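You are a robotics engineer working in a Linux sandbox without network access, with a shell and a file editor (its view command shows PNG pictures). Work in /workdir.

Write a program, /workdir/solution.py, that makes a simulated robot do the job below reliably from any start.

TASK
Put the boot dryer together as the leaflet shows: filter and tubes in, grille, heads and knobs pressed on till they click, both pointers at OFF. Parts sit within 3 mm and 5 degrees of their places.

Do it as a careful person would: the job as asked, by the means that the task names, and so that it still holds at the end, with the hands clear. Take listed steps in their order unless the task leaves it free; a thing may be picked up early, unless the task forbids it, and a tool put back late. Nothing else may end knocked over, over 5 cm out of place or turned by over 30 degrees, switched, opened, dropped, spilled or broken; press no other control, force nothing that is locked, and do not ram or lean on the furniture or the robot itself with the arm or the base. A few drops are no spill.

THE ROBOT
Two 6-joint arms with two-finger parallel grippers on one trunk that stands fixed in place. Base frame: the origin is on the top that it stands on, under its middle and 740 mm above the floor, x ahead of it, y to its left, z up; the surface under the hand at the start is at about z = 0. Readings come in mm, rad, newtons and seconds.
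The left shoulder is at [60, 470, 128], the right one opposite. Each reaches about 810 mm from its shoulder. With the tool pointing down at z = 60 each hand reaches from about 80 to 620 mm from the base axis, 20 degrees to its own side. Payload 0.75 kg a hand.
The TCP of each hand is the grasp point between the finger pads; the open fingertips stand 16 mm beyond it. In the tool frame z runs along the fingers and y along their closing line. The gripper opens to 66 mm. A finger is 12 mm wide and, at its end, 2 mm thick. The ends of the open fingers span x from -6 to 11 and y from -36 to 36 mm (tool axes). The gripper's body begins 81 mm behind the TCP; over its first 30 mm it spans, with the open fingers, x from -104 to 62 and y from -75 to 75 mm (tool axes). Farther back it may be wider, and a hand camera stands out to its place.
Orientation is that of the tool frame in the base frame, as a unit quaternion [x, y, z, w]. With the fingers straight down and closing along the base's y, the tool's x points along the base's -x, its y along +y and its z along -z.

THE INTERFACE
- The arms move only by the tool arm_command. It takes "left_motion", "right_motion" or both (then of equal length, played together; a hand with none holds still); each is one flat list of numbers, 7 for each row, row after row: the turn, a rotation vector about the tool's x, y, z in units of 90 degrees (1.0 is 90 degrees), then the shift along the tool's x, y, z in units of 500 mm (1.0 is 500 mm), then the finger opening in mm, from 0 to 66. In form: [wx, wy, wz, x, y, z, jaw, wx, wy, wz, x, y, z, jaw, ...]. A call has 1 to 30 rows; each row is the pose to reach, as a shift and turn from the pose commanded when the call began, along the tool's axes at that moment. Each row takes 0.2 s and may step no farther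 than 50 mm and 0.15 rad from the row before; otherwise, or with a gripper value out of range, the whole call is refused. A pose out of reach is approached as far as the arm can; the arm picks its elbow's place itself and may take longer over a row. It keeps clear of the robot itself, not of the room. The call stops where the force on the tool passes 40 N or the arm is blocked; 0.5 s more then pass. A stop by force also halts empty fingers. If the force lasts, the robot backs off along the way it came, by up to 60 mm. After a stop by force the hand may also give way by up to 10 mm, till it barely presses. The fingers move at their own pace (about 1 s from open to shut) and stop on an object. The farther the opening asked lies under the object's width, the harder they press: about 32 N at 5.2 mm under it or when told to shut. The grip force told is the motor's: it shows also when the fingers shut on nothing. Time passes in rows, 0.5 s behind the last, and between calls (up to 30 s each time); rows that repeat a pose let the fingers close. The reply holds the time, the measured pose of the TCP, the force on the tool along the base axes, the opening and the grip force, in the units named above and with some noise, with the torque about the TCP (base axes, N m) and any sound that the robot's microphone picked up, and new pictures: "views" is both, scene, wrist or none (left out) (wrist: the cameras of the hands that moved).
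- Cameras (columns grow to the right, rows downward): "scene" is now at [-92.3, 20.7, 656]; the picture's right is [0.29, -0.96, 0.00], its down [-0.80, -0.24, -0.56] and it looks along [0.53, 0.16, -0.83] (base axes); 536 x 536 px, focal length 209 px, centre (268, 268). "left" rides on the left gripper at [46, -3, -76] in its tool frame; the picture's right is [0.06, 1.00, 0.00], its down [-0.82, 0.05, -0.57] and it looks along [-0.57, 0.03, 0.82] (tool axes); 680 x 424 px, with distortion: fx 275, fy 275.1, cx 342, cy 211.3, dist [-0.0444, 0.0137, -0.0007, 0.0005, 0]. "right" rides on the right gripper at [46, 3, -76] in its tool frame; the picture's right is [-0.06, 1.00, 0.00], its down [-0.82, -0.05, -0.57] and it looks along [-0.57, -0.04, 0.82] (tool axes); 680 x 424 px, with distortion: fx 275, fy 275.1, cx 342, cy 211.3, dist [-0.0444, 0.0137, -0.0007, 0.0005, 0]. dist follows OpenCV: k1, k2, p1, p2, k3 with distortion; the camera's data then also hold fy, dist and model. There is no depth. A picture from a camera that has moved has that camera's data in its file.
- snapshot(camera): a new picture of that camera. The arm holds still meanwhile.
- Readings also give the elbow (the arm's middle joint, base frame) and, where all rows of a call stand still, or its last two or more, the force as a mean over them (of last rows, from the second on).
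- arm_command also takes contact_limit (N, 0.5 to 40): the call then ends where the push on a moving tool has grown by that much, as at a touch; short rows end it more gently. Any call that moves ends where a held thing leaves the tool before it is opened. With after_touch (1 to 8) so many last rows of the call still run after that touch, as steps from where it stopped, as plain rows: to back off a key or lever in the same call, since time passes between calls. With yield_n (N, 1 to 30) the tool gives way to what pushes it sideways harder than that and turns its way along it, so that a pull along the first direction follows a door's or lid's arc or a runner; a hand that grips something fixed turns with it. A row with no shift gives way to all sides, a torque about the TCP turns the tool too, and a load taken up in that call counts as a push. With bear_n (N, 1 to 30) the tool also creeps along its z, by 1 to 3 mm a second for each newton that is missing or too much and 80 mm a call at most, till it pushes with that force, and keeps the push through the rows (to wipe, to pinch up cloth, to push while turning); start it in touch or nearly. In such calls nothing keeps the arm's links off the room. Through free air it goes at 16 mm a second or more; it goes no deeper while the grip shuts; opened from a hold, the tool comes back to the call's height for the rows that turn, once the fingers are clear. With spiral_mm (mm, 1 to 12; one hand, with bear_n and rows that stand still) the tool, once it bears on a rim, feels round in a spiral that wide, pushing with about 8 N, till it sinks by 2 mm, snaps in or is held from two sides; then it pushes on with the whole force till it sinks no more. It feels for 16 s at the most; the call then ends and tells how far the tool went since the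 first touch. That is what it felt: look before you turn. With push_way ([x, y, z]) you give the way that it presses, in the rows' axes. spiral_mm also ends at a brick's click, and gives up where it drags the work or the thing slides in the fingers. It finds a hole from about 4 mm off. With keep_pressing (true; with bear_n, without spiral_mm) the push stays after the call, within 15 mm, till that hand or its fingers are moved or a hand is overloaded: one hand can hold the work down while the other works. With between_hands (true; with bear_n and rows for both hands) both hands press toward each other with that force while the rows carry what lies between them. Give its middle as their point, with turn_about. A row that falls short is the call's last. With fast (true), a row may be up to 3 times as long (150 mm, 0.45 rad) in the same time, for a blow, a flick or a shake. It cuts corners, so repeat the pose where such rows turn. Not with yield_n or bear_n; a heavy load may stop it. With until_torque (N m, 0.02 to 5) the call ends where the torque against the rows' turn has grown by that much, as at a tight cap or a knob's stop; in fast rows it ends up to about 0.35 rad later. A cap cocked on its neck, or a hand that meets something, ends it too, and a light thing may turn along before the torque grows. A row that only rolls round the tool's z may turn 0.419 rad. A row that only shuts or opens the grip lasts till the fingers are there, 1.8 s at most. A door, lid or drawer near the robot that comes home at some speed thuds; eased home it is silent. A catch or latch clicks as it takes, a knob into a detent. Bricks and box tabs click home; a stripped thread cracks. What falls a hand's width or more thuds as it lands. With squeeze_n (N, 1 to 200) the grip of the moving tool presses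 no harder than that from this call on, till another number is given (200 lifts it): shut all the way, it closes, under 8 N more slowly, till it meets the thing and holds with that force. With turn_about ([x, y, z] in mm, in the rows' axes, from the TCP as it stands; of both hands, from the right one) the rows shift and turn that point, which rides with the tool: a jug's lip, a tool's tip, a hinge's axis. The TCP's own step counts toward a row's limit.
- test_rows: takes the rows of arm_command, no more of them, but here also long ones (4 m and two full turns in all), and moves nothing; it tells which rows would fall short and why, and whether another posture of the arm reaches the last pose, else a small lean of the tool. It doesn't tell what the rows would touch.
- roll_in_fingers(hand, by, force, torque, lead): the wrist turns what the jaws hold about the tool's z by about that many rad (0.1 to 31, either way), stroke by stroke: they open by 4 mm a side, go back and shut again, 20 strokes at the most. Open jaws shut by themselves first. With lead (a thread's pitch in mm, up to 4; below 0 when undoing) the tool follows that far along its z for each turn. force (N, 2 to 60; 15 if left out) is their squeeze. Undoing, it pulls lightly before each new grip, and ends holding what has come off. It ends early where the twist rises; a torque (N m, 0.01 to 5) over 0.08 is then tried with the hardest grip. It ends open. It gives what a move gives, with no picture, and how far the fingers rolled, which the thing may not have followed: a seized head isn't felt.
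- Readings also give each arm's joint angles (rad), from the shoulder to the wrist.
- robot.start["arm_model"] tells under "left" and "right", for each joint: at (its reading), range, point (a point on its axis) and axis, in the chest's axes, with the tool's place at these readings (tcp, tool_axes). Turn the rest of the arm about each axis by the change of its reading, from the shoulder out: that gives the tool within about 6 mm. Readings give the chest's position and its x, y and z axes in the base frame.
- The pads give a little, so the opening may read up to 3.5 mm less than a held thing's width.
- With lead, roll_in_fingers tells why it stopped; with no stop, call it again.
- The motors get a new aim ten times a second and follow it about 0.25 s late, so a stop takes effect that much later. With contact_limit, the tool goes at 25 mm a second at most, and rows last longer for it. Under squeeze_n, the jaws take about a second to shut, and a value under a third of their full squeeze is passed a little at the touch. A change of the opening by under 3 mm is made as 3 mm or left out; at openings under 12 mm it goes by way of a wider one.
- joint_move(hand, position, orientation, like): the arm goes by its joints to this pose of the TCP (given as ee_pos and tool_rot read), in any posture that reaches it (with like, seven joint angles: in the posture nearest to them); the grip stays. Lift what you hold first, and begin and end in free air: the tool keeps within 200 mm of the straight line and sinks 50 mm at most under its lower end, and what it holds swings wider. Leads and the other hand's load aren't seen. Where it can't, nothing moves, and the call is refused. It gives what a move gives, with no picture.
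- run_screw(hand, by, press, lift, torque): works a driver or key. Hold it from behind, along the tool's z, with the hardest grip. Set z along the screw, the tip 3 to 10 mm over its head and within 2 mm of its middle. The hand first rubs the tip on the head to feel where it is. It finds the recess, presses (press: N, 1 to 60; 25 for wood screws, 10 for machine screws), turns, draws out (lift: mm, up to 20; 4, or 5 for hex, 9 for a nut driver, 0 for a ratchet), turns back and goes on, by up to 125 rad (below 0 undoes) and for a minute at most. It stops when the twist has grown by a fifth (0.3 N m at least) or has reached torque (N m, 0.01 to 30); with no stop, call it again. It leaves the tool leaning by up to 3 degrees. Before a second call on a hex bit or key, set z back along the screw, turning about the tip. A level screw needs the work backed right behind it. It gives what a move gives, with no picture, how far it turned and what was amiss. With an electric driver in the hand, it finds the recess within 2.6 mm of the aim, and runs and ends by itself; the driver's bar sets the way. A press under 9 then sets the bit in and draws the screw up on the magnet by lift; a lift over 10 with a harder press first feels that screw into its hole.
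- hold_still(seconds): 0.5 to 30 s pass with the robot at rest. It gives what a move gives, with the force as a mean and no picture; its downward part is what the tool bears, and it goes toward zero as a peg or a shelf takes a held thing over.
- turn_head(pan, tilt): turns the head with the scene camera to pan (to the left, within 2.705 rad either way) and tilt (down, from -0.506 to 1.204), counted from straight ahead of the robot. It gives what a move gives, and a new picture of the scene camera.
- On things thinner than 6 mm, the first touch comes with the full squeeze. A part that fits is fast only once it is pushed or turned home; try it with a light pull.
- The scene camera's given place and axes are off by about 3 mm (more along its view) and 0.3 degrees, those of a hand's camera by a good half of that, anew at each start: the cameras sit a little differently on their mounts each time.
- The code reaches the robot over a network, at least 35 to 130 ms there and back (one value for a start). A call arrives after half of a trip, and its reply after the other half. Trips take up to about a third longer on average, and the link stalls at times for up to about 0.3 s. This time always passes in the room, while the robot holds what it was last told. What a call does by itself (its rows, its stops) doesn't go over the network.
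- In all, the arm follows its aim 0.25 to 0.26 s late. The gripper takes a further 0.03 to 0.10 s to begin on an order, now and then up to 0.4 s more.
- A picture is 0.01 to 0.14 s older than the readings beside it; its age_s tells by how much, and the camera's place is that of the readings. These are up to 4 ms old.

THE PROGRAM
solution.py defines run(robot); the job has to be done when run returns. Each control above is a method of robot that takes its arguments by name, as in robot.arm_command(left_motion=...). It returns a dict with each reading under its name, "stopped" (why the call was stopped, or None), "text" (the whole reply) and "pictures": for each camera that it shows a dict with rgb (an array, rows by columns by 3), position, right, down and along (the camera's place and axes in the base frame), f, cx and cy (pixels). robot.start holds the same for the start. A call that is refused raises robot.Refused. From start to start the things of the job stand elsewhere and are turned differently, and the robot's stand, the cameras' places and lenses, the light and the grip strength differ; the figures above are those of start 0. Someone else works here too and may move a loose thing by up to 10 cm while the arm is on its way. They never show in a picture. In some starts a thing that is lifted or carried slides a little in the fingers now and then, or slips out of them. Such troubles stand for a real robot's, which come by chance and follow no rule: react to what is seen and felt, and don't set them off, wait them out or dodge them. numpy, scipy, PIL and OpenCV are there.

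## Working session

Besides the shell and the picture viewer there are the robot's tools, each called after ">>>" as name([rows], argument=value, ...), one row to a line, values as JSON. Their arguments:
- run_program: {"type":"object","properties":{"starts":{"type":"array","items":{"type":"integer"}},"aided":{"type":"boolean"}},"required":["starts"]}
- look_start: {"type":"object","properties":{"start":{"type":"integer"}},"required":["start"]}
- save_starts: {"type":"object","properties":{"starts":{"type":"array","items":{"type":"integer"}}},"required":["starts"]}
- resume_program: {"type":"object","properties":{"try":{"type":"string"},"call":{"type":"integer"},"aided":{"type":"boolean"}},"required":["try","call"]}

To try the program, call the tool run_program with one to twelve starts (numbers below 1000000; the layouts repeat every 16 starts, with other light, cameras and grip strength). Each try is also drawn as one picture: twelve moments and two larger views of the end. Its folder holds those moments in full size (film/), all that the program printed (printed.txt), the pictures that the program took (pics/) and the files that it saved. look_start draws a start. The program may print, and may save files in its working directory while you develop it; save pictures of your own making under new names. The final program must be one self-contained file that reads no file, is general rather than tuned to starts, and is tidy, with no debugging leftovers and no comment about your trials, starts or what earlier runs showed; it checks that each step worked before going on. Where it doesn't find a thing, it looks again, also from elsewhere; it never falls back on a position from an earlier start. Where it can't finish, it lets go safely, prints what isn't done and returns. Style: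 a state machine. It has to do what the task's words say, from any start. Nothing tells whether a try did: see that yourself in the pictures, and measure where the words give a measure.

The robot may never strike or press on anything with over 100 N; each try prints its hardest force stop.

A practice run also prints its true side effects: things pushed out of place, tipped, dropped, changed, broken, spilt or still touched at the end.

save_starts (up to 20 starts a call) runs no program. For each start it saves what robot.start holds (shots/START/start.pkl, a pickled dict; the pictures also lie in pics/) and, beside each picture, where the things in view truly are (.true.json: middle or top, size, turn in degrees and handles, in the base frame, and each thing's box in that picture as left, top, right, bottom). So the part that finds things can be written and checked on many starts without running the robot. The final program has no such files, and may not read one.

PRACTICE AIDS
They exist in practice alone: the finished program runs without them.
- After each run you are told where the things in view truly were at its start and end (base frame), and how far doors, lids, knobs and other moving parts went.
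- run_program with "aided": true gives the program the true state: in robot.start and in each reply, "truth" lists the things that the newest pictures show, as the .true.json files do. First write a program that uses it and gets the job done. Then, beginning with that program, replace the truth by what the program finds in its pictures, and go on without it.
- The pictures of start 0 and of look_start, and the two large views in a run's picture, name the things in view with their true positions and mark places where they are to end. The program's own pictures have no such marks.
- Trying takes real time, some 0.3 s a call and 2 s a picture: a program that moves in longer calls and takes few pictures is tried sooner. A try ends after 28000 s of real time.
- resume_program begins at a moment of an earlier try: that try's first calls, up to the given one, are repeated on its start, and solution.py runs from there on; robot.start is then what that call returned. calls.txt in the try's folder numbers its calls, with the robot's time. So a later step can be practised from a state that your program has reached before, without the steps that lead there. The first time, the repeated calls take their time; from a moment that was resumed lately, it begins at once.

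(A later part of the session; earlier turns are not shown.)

```bash
cd /workdir && cat src/c_vision.py src/d_finding.py
```

```text
# ---------------------------------------------------------------- pictures

FINGER_OUTLINE = np.array([[10.5, -0.3, 17.5], [10.5, 3, 17.5], [22.5, 28, -39], [25, 28, -46], [25, 90, -46],
                           [-24, 90, -62], [-22, 0.8, -60], [-2, -0.3, 12]])


class View:
    """A picture with its lens. Its pose is the camera's: x to the right, y down, z along the view."""

    def __init__(self, picture):
        self.rgb = cv2.GaussianBlur(np.asarray(picture["rgb"], np.float32), (0, 0), 0.6)
        self.size = np.array(self.rgb.shape[1::-1])
        self.focal = np.array([picture["f"], picture.get("fy", picture["f"])])
        self.centre = np.array([picture["cx"], picture["cy"]])
        self.lens = np.array(picture.get("dist", np.zeros(5)))
        axes = Rotation.from_matrix(np.array([picture["right"], picture["down"], picture["along"]]).T)
        self.pose = make_pose(axes.as_matrix(), picture["position"])
        self.covered = np.zeros(self.rgb.shape[:2], np.uint8)
        self.blockers = []

    def pixels(self, points):
        """Projects points that are given in the camera's frame."""
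        flat = np.clip(points[..., :2] / np.maximum(points[..., 2:], 1.0), -4, 4)
        x, y = flat[..., 0], flat[..., 1]
        k1, k2, p1, p2 = self.lens[:4]
        square = np.minimum(x * x + y * y, 2.5)
        radial = 1 + k1 * square + k2 * square ** 2
        bent = np.stack([x * radial + 2 * p1 * x * y + p2 * (square + 2 * x * x),
                         y * radial + 2 * p2 * x * y + p1 * (square + 2 * y * y)], -1)
        return bent * self.focal + self.centre

    def project(self, points):
        return self.pixels(apply(inverse(self.pose), points))

    def cover_fingers(self, mount, gap):
        for side in (-1, 1):
            outline = (FINGER_OUTLINE + (0, gap / 2, 0)) * (1, side, 1)
            dense = np.vstack([np.linspace(a, b, 8) for a, b in zip(outline, np.roll(outline, -1, 0))])
            cv2.fillPoly(self.covered, [np.round(self.pixels(apply(inverse(mount), dense))).astype(np.int32)], 1)
        self.covered = cv2.dilate(self.covered, np.ones((9, 9), np.uint8))

    def hull(self, points):
        """A mask of the pixels that the convex hull of the points fills."""
        local = apply(inverse(self.pose), points)
        mask = np.zeros_like(self.covered)
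        if (local[:, 2] > 20).sum() > 2:
            cv2.fillConvexPoly(mask, cv2.convexHull(np.round(self.pixels(local[local[:, 2] > 20])).astype(np.int32)), 1)
        return mask

    def lookup(self, image, pixels):
        index = np.clip(np.round(pixels).astype(int), 0, self.size - 1)
        return image[index[..., 1], index[..., 0]]

    def sample(self, image, pixels):
        grid = pixels.reshape(len(pixels), -1, 2).astype(np.float32)
        values = cv2.remap(image, grid[..., 0], grid[..., 1], cv2.INTER_LINEAR, borderMode=cv2.BORDER_REPLICATE)
        return values.reshape(pixels.shape[:-1] + image.shape[2:])

    def shows(self, pixels):
        inside = ((pixels > 3) & (pixels < self.size - 4)).all(-1)
        return inside & (self.lookup(self.covered, pixels) == 0)


def hidden_by(solids, points, eye, growth):
    """Which points lie behind one of the upright cylinders (x, y, radius, bottom, top), seen from the eye."""
    ray = eye - points
    rise = np.where(np.abs(ray[:, 2]) < 1e-6, 1e-6, ray[:, 2])
    run = np.maximum((ray[:, :2] ** 2).sum(1), 1e-9)
    hidden = np.zeros(len(points), bool)
    for x, y, radius, bottom, top in solids:
        ends = np.sort([(bottom - growth - points[:, 2]) / rise, (top + growth - points[:, 2]) / rise], 0)
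        offset = points[:, :2] - (x, y)
        first, last = np.maximum(ends[0], 0), np.minimum(ends[1], 1)
        share = np.clip(-(offset * ray[:, :2]).sum(1) / run, first, np.maximum(first, last))
        hidden |= (first < last) & (np.linalg.norm(offset + share[:, None] * ray[:, :2], axis=1) < radius + growth)
    return hidden


def in_sight(view, thing, points):
    """Which of the points, given in the base frame, no other known thing hides."""
    clear = np.ones(len(points), bool)
    for other in view.blockers:
        if other is not thing:
            local = inverse(other.pose)
            own, eye = apply(local, points), apply(local, view.pose[:3, 3])
            clear &= ~hidden_by(other.kind.solids, own, eye, 1.0)
            if other.kind is HOUSING:
                with np.errstate(divide="ignore", invalid="ignore"):
                    ends = np.sort([(HOUSING.LOW - own) / (eye - own), (HOUSING.HIGH - own) / (eye - own)], 0)
                clear &= np.maximum(ends[0].max(1), 0.02) > np.minimum(ends[1].min(1), 1)
    return clear


class Outline:
    """The visible edges of a thing at a trial pose, as they fall into a picture."""

    def __init__(self, view, thing, pose):
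        local = inverse(view.pose) @ pose
        eye = inverse(local)[:3, 3]
        edges = thing.kind.edges(eye)
        edges = edges[~hidden_by(thing.kind.solids, edges[:, :3], eye, -0.05)]
        pixels = view.pixels(apply(local, edges[:, :3]))
        edges = edges[view.shows(pixels) & in_sight(view, thing, apply(pose, edges[:, :3]))]
        points = edges[:, :3]
        self.pixels = view.pixels(apply(local, points))

        def flow(directions):
            return (view.pixels(apply(local, points + 0.01 * directions)) - self.pixels) / 0.01

        self.along = unit(flow(edges[:, 3:6]))
        self.normal = self.along[:, ::-1] * (-1, 1)
        self.polarity = np.sign((flow(edges[:, 6:]) * self.normal).sum(1))
        self.flow = np.stack([flow(axis) for axis in np.eye(3)]
                             + [flow(np.cross(axis, points) / 100) * 100 for axis in np.eye(3)], -1)

    def strength(self, steps):
        """How strong an edge of the expected sort each colour step across the outline is."""
        polarity = self.polarity.reshape((-1,) + (1,) * (steps.ndim - 2))
        return np.where(polarity == 0, np.sqrt((steps ** 2).mean(-1)), np.maximum(polarity * steps.mean(-1), 0))

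    def profiles(self, view, reach):
        """The edge strength on a short line across each sample, in half pixels."""
        offsets = np.arange(-reach - 1, reach + 1.1, 0.5)
        line = self.pixels[:, None] + self.normal[:, None] * offsets[:, None]
        colours = sum(view.sample(view.rgb, line + aside * self.along[:, None]) for aside in (-1, 0, 1)) / 3
        strength = self.strength(colours[:, 2:] - colours[:, :-2])
        return offsets[1:-1], strength * view.shows(line[:, 1:-1])


@dataclass
class Fit:
    twist: np.ndarray
    covariance: np.ndarray
    matched: float
    count: int
    score: float


def rough_poses(view, thing, covariance):
    """A few twists within the uncertainty that lay the thing's outline on edges of the picture."""
    outline = Outline(view, thing, thing.pose)
    if len(outline.pixels) < 12:
        return []
    root = np.linalg.cholesky(covariance)
    doubt = np.sqrt(((outline.flow @ root) ** 2).sum((1, 2)).mean())
    starts = [np.zeros(6)]
    if doubt < 2:
        return starts
    smooth = cv2.GaussianBlur(view.rgb, (0, 0), min(2.2, 0.7 + doubt / 8))
    slopes = [cv2.Sobel(smooth, -1, *order) / 8 * (view.covered == 0)[..., None] for order in ((1, 0), (0, 1))]
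    random = np.random.default_rng(0)

    def rate(draws):
        pixels = outline.pixels[:, None] + np.einsum("nij,kj->nki", outline.flow, draws @ root.T)
        steps = sum(view.lookup(slopes[i], pixels) * outline.normal[:, i, None, None] for i in (0, 1))
        strength = outline.strength(steps)
        return (strength / (strength + 2.5)).mean(0) - 0.002 * (draws ** 2).sum(1)

    draws = random.normal(size=(int(min(5000, 400 + 12 * doubt ** 2)), 6)) * 1.4
    rating = rate(draws)
    for _ in range(3):
        best = draws[rating.argmax()]
        for scale in (4, 2):
            near = best + random.normal(size=(120, 6)) * min(0.7, scale / doubt)
            near[0] = best
            best = near[rate(near).argmax()]
        starts.append(root @ best)
        apart = np.abs(outline.flow[::6] @ root @ (draws - best).T).max(1).mean(0)
        rating[apart < 4] = -1
    return starts


def refine_pose(view, thing, covariance, twist):
    prior = inverse(covariance)
    for width in (2.5, 1.2, 0.7):
        outline = Outline(view, thing, thing.pose @ from_twist(twist))
        count = len(outline.pixels)
        if count < 12:
            return None
        offsets, strength = outline.profiles(view, math.ceil(2.5 * width))
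        before, middle, after = strength[:, :-2], strength[:, 1:-1], strength[:, 2:]
        peaks = np.where((middle >= before) & (middle > after) & (middle > 1.5), middle / (middle + 5), 0)
        places = offsets[1:-1] + 0.25 * (before - after) / np.minimum(before - 2 * middle + after, -1e-6)
        jacobian = np.einsum("ni,nij->nj", outline.normal, outline.flow)
        step, rows = np.zeros(6), np.arange(count)
        for _ in range(5):
            misses = np.where(peaks > 0, places, 99) - (jacobian @ step)[:, None]
            support = peaks / (1 + (misses / width) ** 2) ** 2
            chosen = support.argmax(1)
            weight, miss = support[rows, chosen], misses[rows, chosen]
            information = jacobian.T @ (jacobian * weight[:, None])
            step += np.linalg.solve(information + prior, jacobian.T @ (weight * miss) - prior @ (twist + step))
        twist = to_twist(from_twist(twist) @ from_twist(step))
    matched = float(((np.abs(miss) < 0.8) & (peaks[rows, chosen] > 0.3)).mean())
    score = (weight.sum() - 0.5 * twist @ prior @ twist) / (count + 20)
    return Fit(twist, inverse(information + prior), matched, count, score)


def fit_thing(view, thing, covariance):
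    """The twist that takes the thing's pose to where the picture shows it, or None if it is out of view."""
    fits = [refine_pose(view, thing, covariance, start) for start in rough_poses(view, thing, covariance)]
    return max((fit for fit in fits if fit), key=lambda fit: fit.score, default=None)


def pointer_angle(view, knob):
    """The way that the stripe on a knob points, in the knob's frame, or None if it doesn't show."""
    def green(angles, along, across):
        points = np.c_[grid(along, across), np.full(len(along) * len(across), knob.kind.height + 0.4)]
        pixels = view.project(apply(knob.pose, points @ spin(2, -angles)[:, :3, :3]))
        return view.sample(view.rgb, pixels)[..., 1] * (1 if knob.kind.colour == "red" else -1)

    angles, along, across = np.arange(0, 360, 2) * DEG, np.linspace(5.5, 13, 12), np.linspace(-3.5, 3.5, 29)
    rays = green(angles, along, [-1, 0, 1]).mean(1)
    plain, angle = np.median(rays), angles[rays.argmax()]
    if rays.max() - plain < 20:
        return None
    stripe = green(np.array([angle]), along, across).reshape(len(along), -1) - plain
    weight = np.maximum(stripe - 0.4 * stripe.max(1, keepdims=True), 1e-6)
    return angle + math.atan(np.polyfit(along, weight @ across / weight.sum(1), 1)[0])


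# ---------------------------------------------------------------- finding things

def ramp(values, start, end):
    return np.clip((values - start) / (end - start), 0, 1)


def placed(spots, heights=0.0):
    """Poses on the table for rows of (x, y, heading)."""
    poses = spin(2, spots[:, 2])
    poses[:, :2, 3], poses[:, 2, 3] = spots[:, :2], heights
    return poses


def resting(kind, lying):
    """A part's pose over the point that it rests on."""
    return shift(z=kind.radius) @ spin(1, math.pi / 2) @ shift(z=-kind.height / 2) if lying else np.eye(4)


def support(points, dryer):
    """The height of what lies under each point: the dryer's deck or the table."""
    own = apply(inverse(dryer.pose), points)[..., :2]
    return np.where(((own > HOUSING.LOW[:2]) & (own < HOUSING.HIGH[:2])).all(-1), HOUSING.DECK, 0.0)


def silhouette(view, thing):
    if thing.kind is LEAFLET:
        return view.hull(apply(thing.pose, LEAFLET.sheet([-215, 215], [-5, 310])))
    return np.max([view.hull(apply(thing.pose, np.vstack([circle(x, y, radius + 1.5, z, 16)[:, :3] for z in heights])))
                   for x, y, radius, *heights in thing.kind.solids], 0)


class Finder:
    """Finds things in a picture by their outlines and by how their colours stand out from the table's."""
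    TABLE = grid(np.arange(-50, 560, 12), np.arange(-350, 500, 12), [0])

    def __init__(self, view, known):
        self.view = view
        view.blockers = list(known)
        self.taken = np.max([view.covered] + [silhouette(view, thing) for thing in known], 0)
        self.dryer = next((thing for thing in known if thing.kind is HOUSING), None)
        housing = np.zeros_like(self.taken)
        if self.dryer:
            housing = view.hull(apply(self.dryer.pose, grid(*zip(HOUSING.LOW - 3, HOUSING.HIGH + 3))))

        red, green, blue = np.moveaxis(np.log((view.rgb + 8) / (330 - view.rgb)), -1, 0)
        tones = np.stack([blue - red, green - (red + blue) / 2, green], -1)
        pixels = view.project(self.TABLE)
        pixels = pixels[view.shows(pixels) & (view.lookup(self.taken | housing, pixels) == 0)]
        tones -= np.median(view.lookup(tones, pixels) if len(pixels) else tones.reshape(-1, 3), 0)
        plain = np.float32((np.abs(tones) < (0.15, 0.06, 0.7)).all(-1) & (self.taken | housing == 0))[..., None]
        tones -= cv2.GaussianBlur(tones * plain, (0, 0), 20) / (cv2.GaussianBlur(plain, (0, 0), 20)[..., None] + 0.02)
        self.tones = tones * np.float32((2, 2, 1))

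        cool, green, light = np.moveaxis(tones, -1, 0)
        neutral = ramp(cool, 0.07, 0.2) * ramp(cool, 1.25, 1.0) * ramp(green, 0.25, 0.12)
        deck = np.percentile(light[housing > 0], 60) if housing.any() else 0.0
        self.maps = {"white": neutral * np.where(housing, ramp(light - deck, 0.05, 0.35), ramp(light, -1.5, -1.0)),
                     "black": neutral * np.where(housing, ramp(light - deck, -0.3, -0.6), ramp(light, -0.35, -0.65)),
                     "grey": neutral * ramp(cool, 0.35, 0.5) * ramp(light - cool, -0.4, -0.65),
                     "paper": neutral * (1 - housing),
                     "blue": ramp(cool, 0.8, 1.2) * ramp(green, 0.25, 0.1),
                     "teal": ramp(cool, 0.5, 0.9) * ramp(green, 0.12, 0.28),
                     "red": ramp(cool, -0.2, -0.5) * ramp(green, -0.25, -0.5),
                     "orange": ramp(cool, -0.1, -0.3) * ramp(green, -0.6, -0.4)}

    def claim(self, thing):
        """Takes a thing's pixels out of the search for others."""
        self.taken |= silhouette(self.view, thing)
        self.view.blockers.append(thing)

    def share(self, colour, pixels, unknown):
        """The mean likeness to a colour over each row of pixels. Those that tell nothing count less, as unknown."""
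        free = self.view.shows(pixels) & (self.view.lookup(self.taken, pixels) == 0)
        return np.average(np.where(free, self.view.lookup(self.maps[colour], pixels), unknown), -1, 0.4 + 0.6 * free)

    def contrast(self, first, second):
        step = np.linalg.norm(self.view.lookup(self.tones, first) - self.view.lookup(self.tones, second), axis=-1)
        return np.where(self.view.shows(first) & self.view.shows(second), step / (step + 0.25), 0.3)

    def darkness(self, spots, around):
        light = [self.view.lookup(self.tones[..., 2], pixels).mean(-1) for pixels in (spots, around)]
        return np.where(self.view.shows(spots).all(-1), ramp(light[1] - light[0], 0, 0.7), 0.3)

    def marks(self, poses, points):
        return self.view.project(np.einsum("nij,kj->nki", poses[:, :3, :3], points) + poses[:, None, :3, 3])

    def rate_dryer(self, poses):
        rim = np.vstack([grid(np.linspace(-140, 140, 7), [-90, 86]), grid([-160, 160], np.linspace(-70, 70, 4))])
        out = np.sign(rim) * (np.abs(rim) > (150, 80))
        deck = self.share("grey", self.marks(poses, np.c_[rim - 8 * out, np.full(len(rim), 66)]), 0.6)
        beyond = np.minimum(*[self.share("grey", self.marks(poses, np.c_[rim + 8 * out, np.full(len(rim), z)])[..., None, :], 0.3)
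                              for z in (0, 66)])
        plain = self.marks(poses, np.array([(x, y, 66) for x in (-110, 110) for y in (-70, 60)]))
        sockets = [self.darkness(self.marks(poses, circle(x, y, inner - 8, top - 4, 4)[:, :3]), plain)
                   for x, y, _, inner, top in HOUSING.COLLARS[:4]]
        return 0.7 * (deck - beyond.mean(1)) + 0.3 * np.mean(sockets, 0)

    def rate_leaflet(self, poses):
        inner, outer = ([LEAFLET.sheet([-210 - by, 210 + by], np.linspace(20, 290, 8)),
                         LEAFLET.sheet(np.linspace(-190, 190, 8), [-by, 306 + by])] for by in (-7, 7))
        inner, outer = self.marks(poses, np.vstack(inner)), self.marks(poses, np.vstack(outer))
        panel = self.darkness(self.marks(poses, LEAFLET.sheet([45, 105, 165], [50, 75])),
                              self.marks(poses, LEAFLET.sheet([-170, -20, 195], [50, 75])))
        facing = ((self.view.pose[:3, 3] - poses[:, :3, 3]) * poses[:, :3, 1]).sum(1) < 0
        return facing * (0.4 * self.share("paper", inner, 0.7) - 0.2 * self.share("paper", outer, 0.4)
                         + 0.5 * self.contrast(inner, outer).mean(1) + 0.2 * panel)

    def rate_part(self, kind, poses):
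        view, axis = self.view, poses[:, None, :3, 2]
        sight = view.pose[:3, 3] - (poses[:, None, :3, 3] + axis * kind.height / 2)
        margin = np.maximum(1.5 * np.linalg.norm(sight, axis=-1, keepdims=True) / view.focal[0], 2.5)
        sight = unit(sight)
        across = unit(np.cross(axis, sight) + 1e-6 * poses[:, None, :3, 0])
        along, steep = np.cross(sight, across), (axis * sight).sum(-1, keepdims=True)
        arc = np.linspace(0, math.pi, 7)[1:-1]
        sides = np.linspace(0.12, 0.88, 2 + int(kind.height // 20)) * kind.height
        angles = np.r_[arc, -arc, 0 * sides, 0 * sides + math.pi][:, None]
        heights = np.r_[0 * arc + kind.height, 0 * arc, sides, sides][:, None]
        radii = np.interp(heights, *np.array(kind.profile).T[::-1])
        middle = poses[:, None, :3, 3] + axis * heights
        rim = middle + radii * (np.cos(angles) * across + np.sin(angles) * np.abs(steep) * along)
        out = unit(np.cos(angles) * np.maximum(np.abs(steep), 0.3) * across + np.sin(angles) * along)
        inner, outer = view.project(rim - margin * out), view.project(rim + margin * out)
        core = view.project(poses[:, None, :3, 3] + axis * sides[:, None])
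        fill = self.share(kind.colour, np.concatenate([inner, core], 1), 0.5)
        rating = fill * (0.6 + 0.5 * self.contrast(inner, outer).mean(1)) - 0.4 * self.share(kind.colour, outer, 0.2)
        if kind.bore:
            mouth = self.darkness(self.marks(poses, circle(0, 0, 2, kind.height, 3)[:, :3]), core)
            rating += np.where(axis[:, 0, 2] > 0.5, 0.3 * (mouth - 0.7), 0)
        return rating

    @staticmethod
    def peaks(rate, spots, steps, count):
        """Up to that many spots (x, y, heading) that are rated best in their neighbourhoods, with their ratings."""
        if not len(spots):
            return
        ratings = np.concatenate([rate(batch) for batch in np.array_split(spots, 1 + len(spots) // 4000)])
        nudges = np.unique(grid(*[(-step, 0, step) for step in steps]), axis=0)
        for _ in range(count):
            if ratings.max() < 0.3:
                return
            near = np.hypot(*(spots[:, :2] - spots[ratings.argmax(), :2]).T) < 3 * steps[0]
            best = spots[near][np.argsort(-ratings[near])[:8]]
            ratings[near] = 0
            for scale in (0.6, 0.4, 0.25, 0.12):
                trials = best[:, None] + nudges * scale
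                finer = rate(trials.reshape(-1, 3)).reshape(len(best), -1)
                best = trials[np.arange(len(best)), finer.argmax(1)]
            yield best[finer.max(1).argmax()], finer.max()

    def seeds(self, colour, step, headings, middle, centre, reach):
        """The spots within reach of the centre whose middle, a function of the spots, shows the colour."""
        span = np.arange(-reach, reach + 1, step)
        spots = grid(span, span, [0])
        spots = spots[np.hypot(*spots.T[:2]) <= reach] + (*centre, 0)
        spots = spots[self.share(colour, self.view.project(middle(spots))[:, None], 0) > 0.3]
        return (spots[:, None] + np.outer(headings, UP)).reshape(-1, 3)

    def best_pose(self, rate, spots, least):
        spot, rating = max(self.peaks(lambda spots: rate(placed(spots)), spots, (16, 16, 8 * DEG), 6),
                           key=lambda peak: peak[1], default=(None, 0))
        return placed(spot[None])[0] if rating > least else None

    def find_dryer(self, centre, reach, headings):
        """The dryer's pose, or None."""
        spots = self.seeds("grey", 16, headings, lambda spots: spots + HOUSING.DECK * UP, centre, reach)
        pose = self.best_pose(self.rate_dryer, spots, 0.4)
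        if pose is not None:
            fit = fit_thing(self.view, Thing(HOUSING, pose), spread(5, 5, 0.1, 0.001, 0.001, 0.025))
            if fit and fit.matched > 0.55:
                return pose @ from_twist(fit.twist)
        return None

    def find_leaflet(self, centre, reach):
        """The leaflet's pose, or None."""
        span = np.arange(-reach, reach + 1, 16)
        return self.best_pose(self.rate_leaflet, grid(span + centre[0], span + centre[1], np.arange(0, 360, 8) * DEG), 0.68)

    def proposals(self, kind, lying, centre, reach):
        """Parts of a kind that may be there by their colour, each with the score of its edges."""
        def poses(spots):
            return placed(spots, support(spots * (1, 1, 0), self.dryer)) @ resting(kind, lying)

        spots = self.seeds(kind.colour, 7, np.arange(0, 180, 12 if lying else 180) * DEG,
                           lambda spots: (poses(spots) @ (0, 0, kind.height / 2, 1))[:, :3], centre, reach)
        doubt = spread(0.3, 2, 2, 0.02, 0.002, 0.002) if lying else spread(2, 2, 0.3, 0.002, 0.002, 0.002)
        for spot, _ in self.peaks(lambda spots: self.rate_part(kind, poses(spots)), spots, (7, 7, lying * 12 * DEG), 5):
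            for pose in poses(spot + np.outer((0, math.pi)[:1 + lying], UP)):
                part = Thing(kind, pose)
                fit = refine_pose(self.view, part, doubt, np.zeros(6))
                if fit:
                    yield part, fit.score - 0.05 * lying

    def find_parts(self, kinds, centre, reach, least):
        """Those of the wanted parts that show well enough within reach of the centre, the best match first."""
        wanted, found = list(kinds), []
        trials = [trial for kind in dict.fromkeys(kinds) for lying in (False, True)
                  for trial in self.proposals(kind, lying, centre, reach)]
        while trials:
            ratings = [edges + self.rate_part(part.kind, part.pose[None])[0] for part, edges in trials]
            if max(ratings) < least:
                break
            part = trials[np.argmax(ratings)][0]
            part.rating = max(ratings)
            found.append(part)
            wanted.remove(part.kind)
            self.claim(part)
            trials = [trial for trial in trials if trial[0].kind in wanted]
        return found
```

```bash
cd /workdir && cat src/e_arm.py src/f_plan.py
```

```text
# ---------------------------------------------------------------- where the hands truly are

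class Calibration:
    """A Kalman filter over the errors of both arms and the poses of the dryer and of the part being watched.

    An arm's errors are its joint offsets, its sag, a shift of its base, its camera's mount, and a rest that
    fades as the hand travels.
    """
    REST = np.array([0.6] * 3 + [0.25 * DEG] * 3)
    ARM = np.r_[0.012, 0.012, 0.02, 0.05, 0.05, 0.05, 0.005, 0.012, 0.012, 0.012, 5, 5, 3, 1.2, 1.2, 1.5,
                0.004, 0.004, 0.004, REST]
    SLOTS = {"left": slice(0, 25), "right": slice(25, 50), "dryer": slice(50, 56), "part": slice(56, 62)}

    def __init__(self):
        self.state = np.zeros(62)
        self.covariance = spread(*self.ARM, *self.ARM, *np.ones(12))
        self.watched = {}

    def true_pose(self, arm, q, errors=None):
        errors = self.state[self.SLOTS[arm.side]] if errors is None else errors
        tool = arm.kinematics.forward(q + self.joint_errors(arm, q, errors))
        return moved(tool, errors[10:13]) @ from_twist(errors[13:19] + errors[19:])

    @staticmethod
    def joint_errors(arm, q, errors):
        return errors[:6] + np.r_[0, errors[6:10] * arm.kinematics.gravity(q), 0]

    def readings_for(self, arm, pose):
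        errors = self.state[self.SLOTS[arm.side]]
        true = q = arm.kinematics.solve(moved(pose @ inverse(from_twist(errors[13:19] + errors[19:])), -errors[10:13]))
        for _ in range(2):
            q = true - self.joint_errors(arm, q, errors)
        return q

    def travelled(self, arm, distance):
        rest = np.arange(62)[self.SLOTS[arm.side]][19:]
        kept = math.exp(-distance / 300)
        self.state[rest] *= kept
        self.covariance[rest] *= kept
        self.covariance[:, rest] *= kept
        self.covariance[rest, rest] += (1 - kept ** 2) * self.REST ** 2

    def forget(self, arm):
        self.reset(arm.side, spread(*self.ARM))

    def watch(self, slot, thing, covariance):
        """Starts afresh on a thing whose pose is known that well."""
        self.watched[slot] = thing
        self.reset(slot, covariance)

    def reset(self, slot, covariance):
        span = self.SLOTS[slot]
        self.state[span] = 0
        self.covariance[span] = 0
        self.covariance[:, span] = 0
        self.covariance[span, span] = covariance

    def loosen(self, slot, covariance):
        self.covariance[self.SLOTS[slot], self.SLOTS[slot]] += covariance

    def expectation(self, arm, slot):
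        """How the errors show as a twist of the watched thing, seen from the hand, and how large that may be."""
        span, pose = self.SLOTS[arm.side], self.watched[slot].pose
        errors = self.state[span]
        back = inverse(pose) @ self.true_pose(arm, arm.q)
        jacobian = np.zeros((6, 62))
        jacobian[:, self.SLOTS[slot]] = np.eye(6)
        jacobian[:, span] = np.array([to_twist(back @ inverse(self.true_pose(arm, arm.q, errors + nudge)) @ pose)
                                      for nudge in np.eye(25) * 1e-4]).T / 1e-4
        return jacobian, jacobian @ self.covariance @ jacobian.T

    def update(self, jacobian, expected, fit):
        gain = self.covariance @ jacobian.T @ inverse(expected)
        self.state += gain @ fit.twist
        self.covariance -= gain @ (expected - fit.covariance) @ gain.T
        self.covariance = (self.covariance + self.covariance.T) / 2
        for slot, thing in self.watched.items():
            thing.pose = thing.pose @ from_twist(self.state[self.SLOTS[slot]])
            self.state[self.SLOTS[slot]] = 0


# ---------------------------------------------------------------- moving an arm

OPEN = 66.0
PAD = 8.0


class Hindered(Exception):
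    """The work can't go on as planned."""


class Slipped(Hindered):
    """The held part has left the fingers."""


class Arm:
    """One arm. Its soft joints trail the command by their sag and by their friction, which both are allowed for."""
    SAG = np.array([0, 0.008, 0, 0, 0.004, 0])
    FRICTION = np.array([0.0025, 0.008, 0.005, 0.001, 0.002, 0.002])
    STIFFNESS = np.array([270, 270, 270, 90, 90, 90]) * 1000.0

    def __init__(self, robot, side, calibration):
        self.robot, self.side, self.calibration = robot, side, calibration
        start = robot.start
        self.kinematics = Kinematics(start["arm_model"][side], np.round(start["chest position"]))
        self.q = None
        self.read(start)
        self.command = self.reading.copy()
        self.drag = np.zeros(6)
        self.jaw = min(self.gap, OPEN)
        self.clicked = self.calibrated = False
        self.rest = self.kinematics.solve(shift(300, self.kinematics.shoulder[1] * 1.1, 350) @ spin(1, math.pi))
        self.view = View(start["pictures"][side])
        self.mount = inverse(self.reading) @ self.view.pose

    def read(self, reply):
        side, before = self.side, self.q
        self.reading = make_pose(Rotation.from_quat(reply[side + "_tool_rot"]).as_matrix(), reply[side + "_ee_pos"])
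        self.q = self.kinematics.solve(self.reading)
        self.gap = reply[side + "_finger_gap"]
        self.force = np.array(reply[side + "_contact_force"])
        if before is not None:
            self.calibration.travelled(self, 1 + np.abs(self.q - before) @ (300, 300, 300, 100, 100, 50))

    @property
    def pose(self):
        return self.calibration.true_pose(self, self.q)

    @property
    def trail(self):
        return self.kinematics.solve(self.command) - self.q

    @property
    def parked(self):
        return np.abs(self.q - self.rest).max() < 0.2

    def play(self, poses, **options):
        """Commands the poses, one for each row, in the readings' own frame."""
        for first in range(0, len(poses), 30):
            batch, rows = poses[first:first + 30], []
            for pose in batch:
                twist = to_twist(inverse(self.command) @ pose)
                rows += [*(twist[3:] / (math.pi / 2)), *(twist[:3] / 500), self.jaw]
            reply = self.robot.arm_command(**{self.side + "_motion": [float(value) for value in rows]}, **options)
            self.read(reply)
            self.clicked |= any("snap" in line for line in reply["text"].splitlines() if line.startswith("heard"))
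            for change in np.diff(self.kinematics.solve(np.array([self.command, *batch])), axis=0):
                self.drag = np.clip(self.drag + change, -self.FRICTION, self.FRICTION)
            self.command = self.reading.copy() if "now the measured one" in reply["text"] else batch[-1]
            if reply["stopped"] and "left the tool" in reply["stopped"]:
                raise Slipped("the part slipped out of the fingers")
            if reply["stopped"] and not options.get("bear_n"):
                raise Hindered(f"the {self.side} arm was stopped: {reply['stopped']}")

    def glide(self, goal, step=20.0, rest=1):
        """Takes the command along a straight line."""
        twist = to_twist(inverse(self.command) @ goal)
        count = max(1, math.ceil(max(np.linalg.norm(twist[:3]) / step, np.linalg.norm(twist[3:]) / 0.1)))
        self.play([self.command @ from_twist(twist * (row + 1) / count) for row in range(count)] + [goal] * rest)

    def travel(self, route):
        """Runs through joint readings on straight lines in joint space, easing in and out at each."""
        poses, start = [], self.kinematics.solve(self.command)
        for goal in route:
            goal, count = goal - self.SAG + self.FRICTION * np.sign(goal - start), 1
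            while True:
                share = np.linspace(0, 1, count + 1)
                share -= 0.6 * np.sin(2 * math.pi * share) / (2 * math.pi)
                leg = self.kinematics.forward(start + share[:, None] * (goal - start))
                steps = inverse(leg[:-1]) @ leg[1:]
                if (np.linalg.norm(steps[:, :3, 3], axis=1).max() < 40 and np.abs(goal - start).max() / count < 0.12
                        and Rotation.from_matrix(steps[:, :3, :3]).magnitude().max() < 0.14):
                    break
                count += 1
            poses += [*leg[1:], leg[-1]]
            start = goal
        self.play(poses)

    def move(self, pose, step=20.0):
        """Moves through free air to a true pose."""
        goal = self.calibration.readings_for(self, pose)
        way = goal - self.q
        turnover = (self.FRICTION * np.sign(way) - self.drag) * np.minimum(np.abs(way) / 0.005, 1)
        self.glide(self.kinematics.forward(goal + self.trail + turnover), step)

    def settle(self, pose, point, across, tries=5):
        """Moves to a true pose and corrects till a point of the tool's frame is that near its place, sideways."""
        for _ in range(tries):
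            self.move(pose)
            miss = apply(self.pose, point) - apply(pose, point)
            if np.hypot(*miss[:2]) < across and abs(miss[2]) < 1.5:
                break

    def push(self, pose, trail, force):
        """Aims at a true pose with the trail of free air, and leans on the joints so that the pads press straight down."""
        goal = self.calibration.readings_for(self, pose)
        heights = (self.kinematics.forward(goal + 1e-4 * np.eye(7, 6, -1)) @ (0, 0, PAD, 1))[:, 2]
        torque = -force * (heights[1:] - heights[0]) / 1e-4
        self.glide(self.kinematics.forward(goal + trail + torque / self.STIFFNESS), step=6)

    def relax(self):
        """Takes the command back to where the arm is, so that it presses on nothing."""
        self.glide(self.kinematics.forward(self.q - self.SAG), step=8)
        self.drag[:] = 0

    def set_jaw(self, opening):
        self.jaw = opening
        self.play([self.command])

    def look(self):
        self.view = view = View(self.robot.snapshot(camera=self.side)["pictures"][self.side])
        self.reading = view.pose @ inverse(self.mount)
        self.q = self.kinematics.solve(self.reading)
        view.pose = self.pose @ self.mount
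        view.cover_fingers(self.mount, self.gap)
        return view


# ---------------------------------------------------------------- planning

POST = (np.array([0.0, 0.0, 0.0]), np.array([-160.0, 0.0, 640.0]), 28.0)
POST_FOOT = (0, 0, 50, -10, 12)


def hand_balls(gap):
    """Balls (x, y, z, radius) that cover the hand. The camera guides the fingertips, so they need less room."""
    finger = [(x, gap / 2 + y, z, radius) for y, z, radius, xs in (
        (1, 15, -3, (-5, 10)), (4, 2, -1, (-5, 9)), (8, -14, 5, (-7, 9)), (14, -32, 13, (-8, 10)),
        (22, -55, 21, (-4, 4))) for x in xs]
    body = [(x, y, -96, 15) for x in (-50, -18, 15, 47) for y in (-60, -30, 0, 30, 60)]
    body += [(-89, y, -96, 15) for y in (-30, 0, 30)] + [(46, 0, -84, 14)]
    wrist = [(0, 0, -135, 48), (-60, 0, -135, 40), (0, 0, -190, 50)]
    return np.array(finger + [(x, -y, z, radius) for x, y, z, radius in finger] + body + wrist, float)


def part_balls(kind, pose):
    angles = np.arange(8) * math.pi / 4
    heights = np.linspace(3, kind.height - 3, 2 + int(kind.height // 35))
    points = [((kind.radius - 3) * math.cos(a), (kind.radius - 3) * math.sin(a), z) for a in angles for z in heights]
    return np.c_[apply(pose, points), np.full(len(points), 4.0)]


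def box_distance(excess):
    return np.linalg.norm(np.maximum(excess, 0), axis=-1) + np.minimum(excess.max(-1), 0)


def cylinder_distance(points, x, y, radius, bottom, top):
    return box_distance(np.stack([np.hypot(points[..., 0] - x, points[..., 1] - y) - radius,
                                  np.abs(points[..., 2] - (bottom + top) / 2) - (top - bottom) / 2], -1))


def rod_distance(points, start, end, radius):
    axis = end - start
    share = np.clip(((points - start) * axis).sum(-1) / (axis ** 2).sum(-1), 0, 1)
    return np.linalg.norm(points - start - share[..., None] * axis, axis=-1) - radius


def thing_distance(points, thing):
    own = apply(inverse(thing.pose), points)
    if thing.kind is LEAFLET:
        return LEAFLET.distance(own)
    if thing.kind is HOUSING:
        box = box_distance(np.abs(own - (HOUSING.LOW + HOUSING.HIGH) / 2) - (HOUSING.HIGH - HOUSING.LOW) / 2)
        return np.min([box] + [cylinder_distance(own, *solid) for solid in HOUSING.solids + HOUSING.SHAFTS], 0)
    return cylinder_distance(own, 0, 0, thing.kind.radius, 0, thing.kind.height)


def grip_pose(kind, tilt, tips):
    """The tool's pose in a part's frame, leaning toward x, with the fingertips that far above the part's bottom."""
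    overhang = (16 - PAD) * math.cos(tilt) + max(11 * math.sin(tilt), -6 * math.sin(tilt))
    return shift(z=tips + overhang) @ spin(1, math.pi - tilt) @ shift(z=-PAD)


def opening_for(kind):
    return min(OPEN, 2 * kind.radius + 12)


@dataclass
class Grasp:
    """An arm and its tool's pose in the frame of the part to be picked up, or a stack of such poses."""
    arm: Arm
    tool: np.ndarray
    cost: float


class Planner:
    """Finds grasps and routes that keep the arms clear of everything known. It works with true joint angles."""
    ROOM = 5.0
    STANDOFF = 70.0
    TILTS = np.array([10, 20, 0, 30, 37, 44, 50, 57, -12, 65, -25, 75, 90, -40, -55, -70, -90]) * DEG
    BEARINGS = np.arange(30) * 12 * DEG

    def __init__(self, arms, things):
        self.arms, self.things = arms, things
        self.floor = 0.0
        self.random = np.random.default_rng(0)

    def clearance(self, arm, q, gap, load=None, between=None, without=(), parked=False):
        """The least room round the arm for each of a stack of joint vectors.

        The load is a set of balls in the tool's frame; the thing named by between may lie between the fingers.
        """
        elbow, wrist, tool = arm.kinematics.frames(q)
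        shoulder, elbow, wrist = arm.kinematics.shoulder, elbow[:, None, :3, 3], wrist[:, None, :3, 3]
        balls = hand_balls(gap) if load is None else np.vstack([hand_balls(gap), load])
        hand = np.einsum("nij,kj->nki", tool[:, :3, :3], balls[:, :3]) + tool[:, None, :3, 3]
        shares = np.linspace(0.2, 1, 6)[:, None]
        points = np.concatenate([hand, shoulder + shares * (elbow - shoulder), wrist + shares * (elbow - wrist)], 1)
        radii = np.r_[balls[:, 3], np.full(12, 42.0)]

        room = np.min([points[..., 2], rod_distance(points, *POST), cylinder_distance(points, *POST_FOOT)], 0)
        for thing in self.things:
            if thing not in without:
                distance = thing_distance(points, thing)
                if thing is between:
                    distance[:, :20] = np.inf
                room = np.minimum(room, distance)
        for other in self.arms:
            if other is not arm:
                joints = other.kinematics.frames(other.rest if parked else other.kinematics.solve(other.pose))
                corners = [other.kinematics.shoulder] + [frame[:3, 3] for frame in joints]
                for start, end, radius in zip(corners, corners[1:], (55, 55, 110)):
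                    room = np.minimum(room, rod_distance(points, start, end, radius))
        own = np.min([cylinder_distance(hand, *shoulder[:2], 112, -10, 14), rod_distance(hand, shoulder, elbow, 45),
                      cylinder_distance(hand, *shoulder[:2], 78, -10, 90), hand[..., 2] - self.floor], 0)
        room[:, :len(balls)] = np.minimum(room[:, :len(balls)], own)
        return (room - radii).min(1)

    def rate(self, arm, tracks, gap, **options):
        """The cost of each track (a short run of tool poses); infinite where the arm can't follow it freely."""
        q = arm.kinematics.solve(tracks)
        margin = arm.kinematics.margin(q).min(1)
        good = (margin > 0) & (np.abs(np.diff(q, axis=1)).max((1, 2), initial=0) < 0.9)
        cost = np.full(len(tracks), np.inf)
        if good.any():
            q, margin = q[good], margin[good]
            room = self.clearance(arm, q.reshape(-1, 6), gap, parked=True, **options).reshape(len(q), -1).min(1)
            cost[good] = np.where(room > self.ROOM, 30 / np.clip(room, 1, 25) + 4 * np.maximum(0.3 - margin, 0)
                                  + 0.5 * np.abs(q[..., 3]).max(1) + 0.1 * np.abs(q[..., 5]).max(1), np.inf)
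        return cost

    def pick_costs(self, arm, part, tools):
        poses = part.pose @ tools
        tracks = np.stack([poses @ shift(z=-self.STANDOFF), poses @ shift(z=-30), poses, moved(poses, (0, 0, 45))], 1)
        level, cost = np.abs(poses[:, 2, 1]) < 0.12, np.full(len(tools), np.inf)
        cost[level] = self.rate(arm, tracks[level], OPEN, between=part)
        return cost

    def place_costs(self, arm, part, goal, tools):
        poses = goal @ tools
        tracks = np.stack([moved(poses, (0, 0, 65)), moved(poses, (0, 0, 30)), poses, poses @ shift(z=-50)], 1)
        level, cost = np.abs(poses[:, 2, 1]) < 0.2, np.full(len(tools), np.inf)
        cost[level] = self.rate(arm, tracks[level], opening_for(part.kind), without=(part,))
        return cost

    def holds(self, kind):
        """The ways to hold a kind of part, each from all sides."""
        return [Grasp(arm, spin(2, self.BEARINGS) @ grip_pose(kind, tilt, tips), 1.5 * abs(tilt - 15 * DEG) + 1.5 * (tilt < 0))
                for tilt in self.TILTS for arm in self.arms for tips in kind.grips]

    def misturn(self, part):
        """What it costs for a part to arrive turned by each of the bearings."""
        return np.abs(wrap(self.BEARINGS)) * 4 + 3 * (self.BEARINGS > 0) if part.aimed else 0 * self.BEARINGS

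    def grasp(self, part, goal, holds=None):
        """The best grasp that takes the part to the goal, or None."""
        best = Grasp(None, None, np.inf)
        for hold in self.holds(part.kind) if holds is None else holds:
            cost = hold.cost + (self.pick_costs(hold.arm, part, hold.tool) if hold.cost + 2.4 < best.cost else np.inf)
            if np.min(cost) + 1.2 < best.cost:
                placing = self.place_costs(hold.arm, part, goal, hold.tool)
                cost += [(np.roll(placing, -side) + self.misturn(part)).min() for side in range(len(placing))]
                if cost.min() < best.cost:
                    best = Grasp(hold.arm, hold.tool[cost.argmin()], cost.min())
        return best if best.arm else None

    def arrival(self, arm, part, goal, tool):
        """The turn about its axis with which the held part is best set down at the goal, or None."""
        turns = spin(2, self.BEARINGS)
        cost = self.place_costs(arm, part, goal, turns @ tool) + self.misturn(part)
        return turns[cost.argmin()] if cost.min() < np.inf else None

    def rests(self, part):
        """Poses at free spots of the table where the part may be put aside, standing ones first."""
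        spots = grid(np.arange(130, 460, 30), np.arange(-330, 340, 30), [20])
        room = np.min([thing_distance(spots, thing) for thing in self.things if thing is not part]
                      + [rod_distance(spots, *POST)]
                      + [cylinder_distance(spots, *arm.kinematics.shoulder[:2], 140, 0, 90) for arm in self.arms], 0)
        worth, chosen = np.minimum(room, 130) - 0.1 * np.linalg.norm(spots - part.pose[:3, 3], axis=1), []
        for index in np.argsort(-worth):
            if room[index] > part.kind.radius + 35 and all(np.linalg.norm(spots[index] - spots[i]) > 85 for i in chosen):
                chosen.append(index)
        standing = [shift(*spots[index, :2]) for index in chosen[:8]]
        return standing + [shift(*spots[index, :2]) @ spin(2, angle) @ resting(part.kind, True)
                           for index in chosen[:4] if room[index] > part.kind.height / 2 + 30
                           for angle in np.arange(8) * math.pi / 4]

    def relay(self, part, goal=None):
        """A grasp and a rest on the table for the part, best one from which it can go on to the goal; or None."""
        holds, start = self.holds(part.kind), part.pose
        takes = [hold for hold in holds if self.pick_costs(hold.arm, part, hold.tool).min() < np.inf]
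        gives = [hold for hold in holds
                 if goal is not None and self.place_costs(hold.arm, part, goal, hold.tool).min() < np.inf]
        better = None
        for rest in self.rests(part):
            grasp = self.grasp(part, rest, takes)
            if grasp:
                part.pose = rest
                onward = goal is None or self.grasp(part, goal, gives)
                part.pose = start
                if onward:
                    return grasp, rest
                if not better and lean(rest) < lean(start) - 1:
                    better = grasp, rest
        return better

    def route(self, arm, goal, gap, load=None, without=()):
        """Joint readings that lead to the tool pose with room to spare, or None."""
        start, end = arm.kinematics.solve(arm.pose), arm.kinematics.solve(goal)
        ends = arm.kinematics.forward(np.array([start, end]))[:, :3, 3]
        snug = self.clearance(arm, np.array([start, end]), gap, load, without=without)

        def cost(first, last):
            reach = np.abs(last - first) @ (550, 550, 400, 150, 200, 100)
            q = np.linspace(first, last, 3 + int(reach / 25))
            away = np.linalg.norm(arm.kinematics.forward(q)[:, None, :3, 3] - ends, axis=-1)
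            needed = np.minimum((snug - 4 + 0.25 * np.maximum(away - 15, 0)).min(1), 28)
            return reach + 150 if (self.clearance(arm, q, gap, load, without=without) > needed).all() else np.inf

        if cost(start, end) < np.inf:
            return [arm.calibration.readings_for(arm, goal)]
        exits, entries = [(0.0, start)], [(0.0, end)]
        for attempt in range(8):
            for anchor, found, other in ((start, exits, end), (end, entries, start)):
                for via in self.detours(arm, anchor, other, attempt):
                    found.append((cost(anchor, via), via))
                found[:] = sorted((item for item in found if item[0] < np.inf), key=lambda item: item[0])
            pairs = sorted(((a + b + np.abs(p - r) @ (550, 550, 400, 150, 200, 100), i, j)
                            for i, (a, p) in enumerate(exits) for j, (b, r) in enumerate(entries)))
            tried = pairs[:40] + [pairs[k] for k in np.sort(self.random.choice(len(pairs), min(60, len(pairs)), False))]
            for _, i, j in tried:
                if cost(exits[i][1], entries[j][1]) < np.inf:
                    vias = [exits[i][1]] * (i > 0) + [entries[j][1]] * (j > 0) + [end]
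                    return [arm.calibration.readings_for(arm, arm.kinematics.forward(via)) for via in vias]
        return None

    def detours(self, arm, anchor, other, attempt):
        """Postures above the anchor, straight up at first and then scattered."""
        pose = arm.kinematics.forward(anchor)
        if attempt == 0:
            vias = arm.kinematics.solve(np.array([moved(pose, (0, 0, rise)) for rise in (40, 80, 130, 190, 260)]))
        else:
            vias = anchor + self.random.uniform(0, 0.6, (14, 1)) * (other - anchor)
            vias += self.random.normal((0, -0.3, 0, 0, 0, 0), (0.1, 0.2, 0.25, 0.1, 0.2, 0.1), (14, 6)) \
                * (0.7 + 0.2 * attempt)
        return vias[arm.kinematics.margin(vias) > 0]
```

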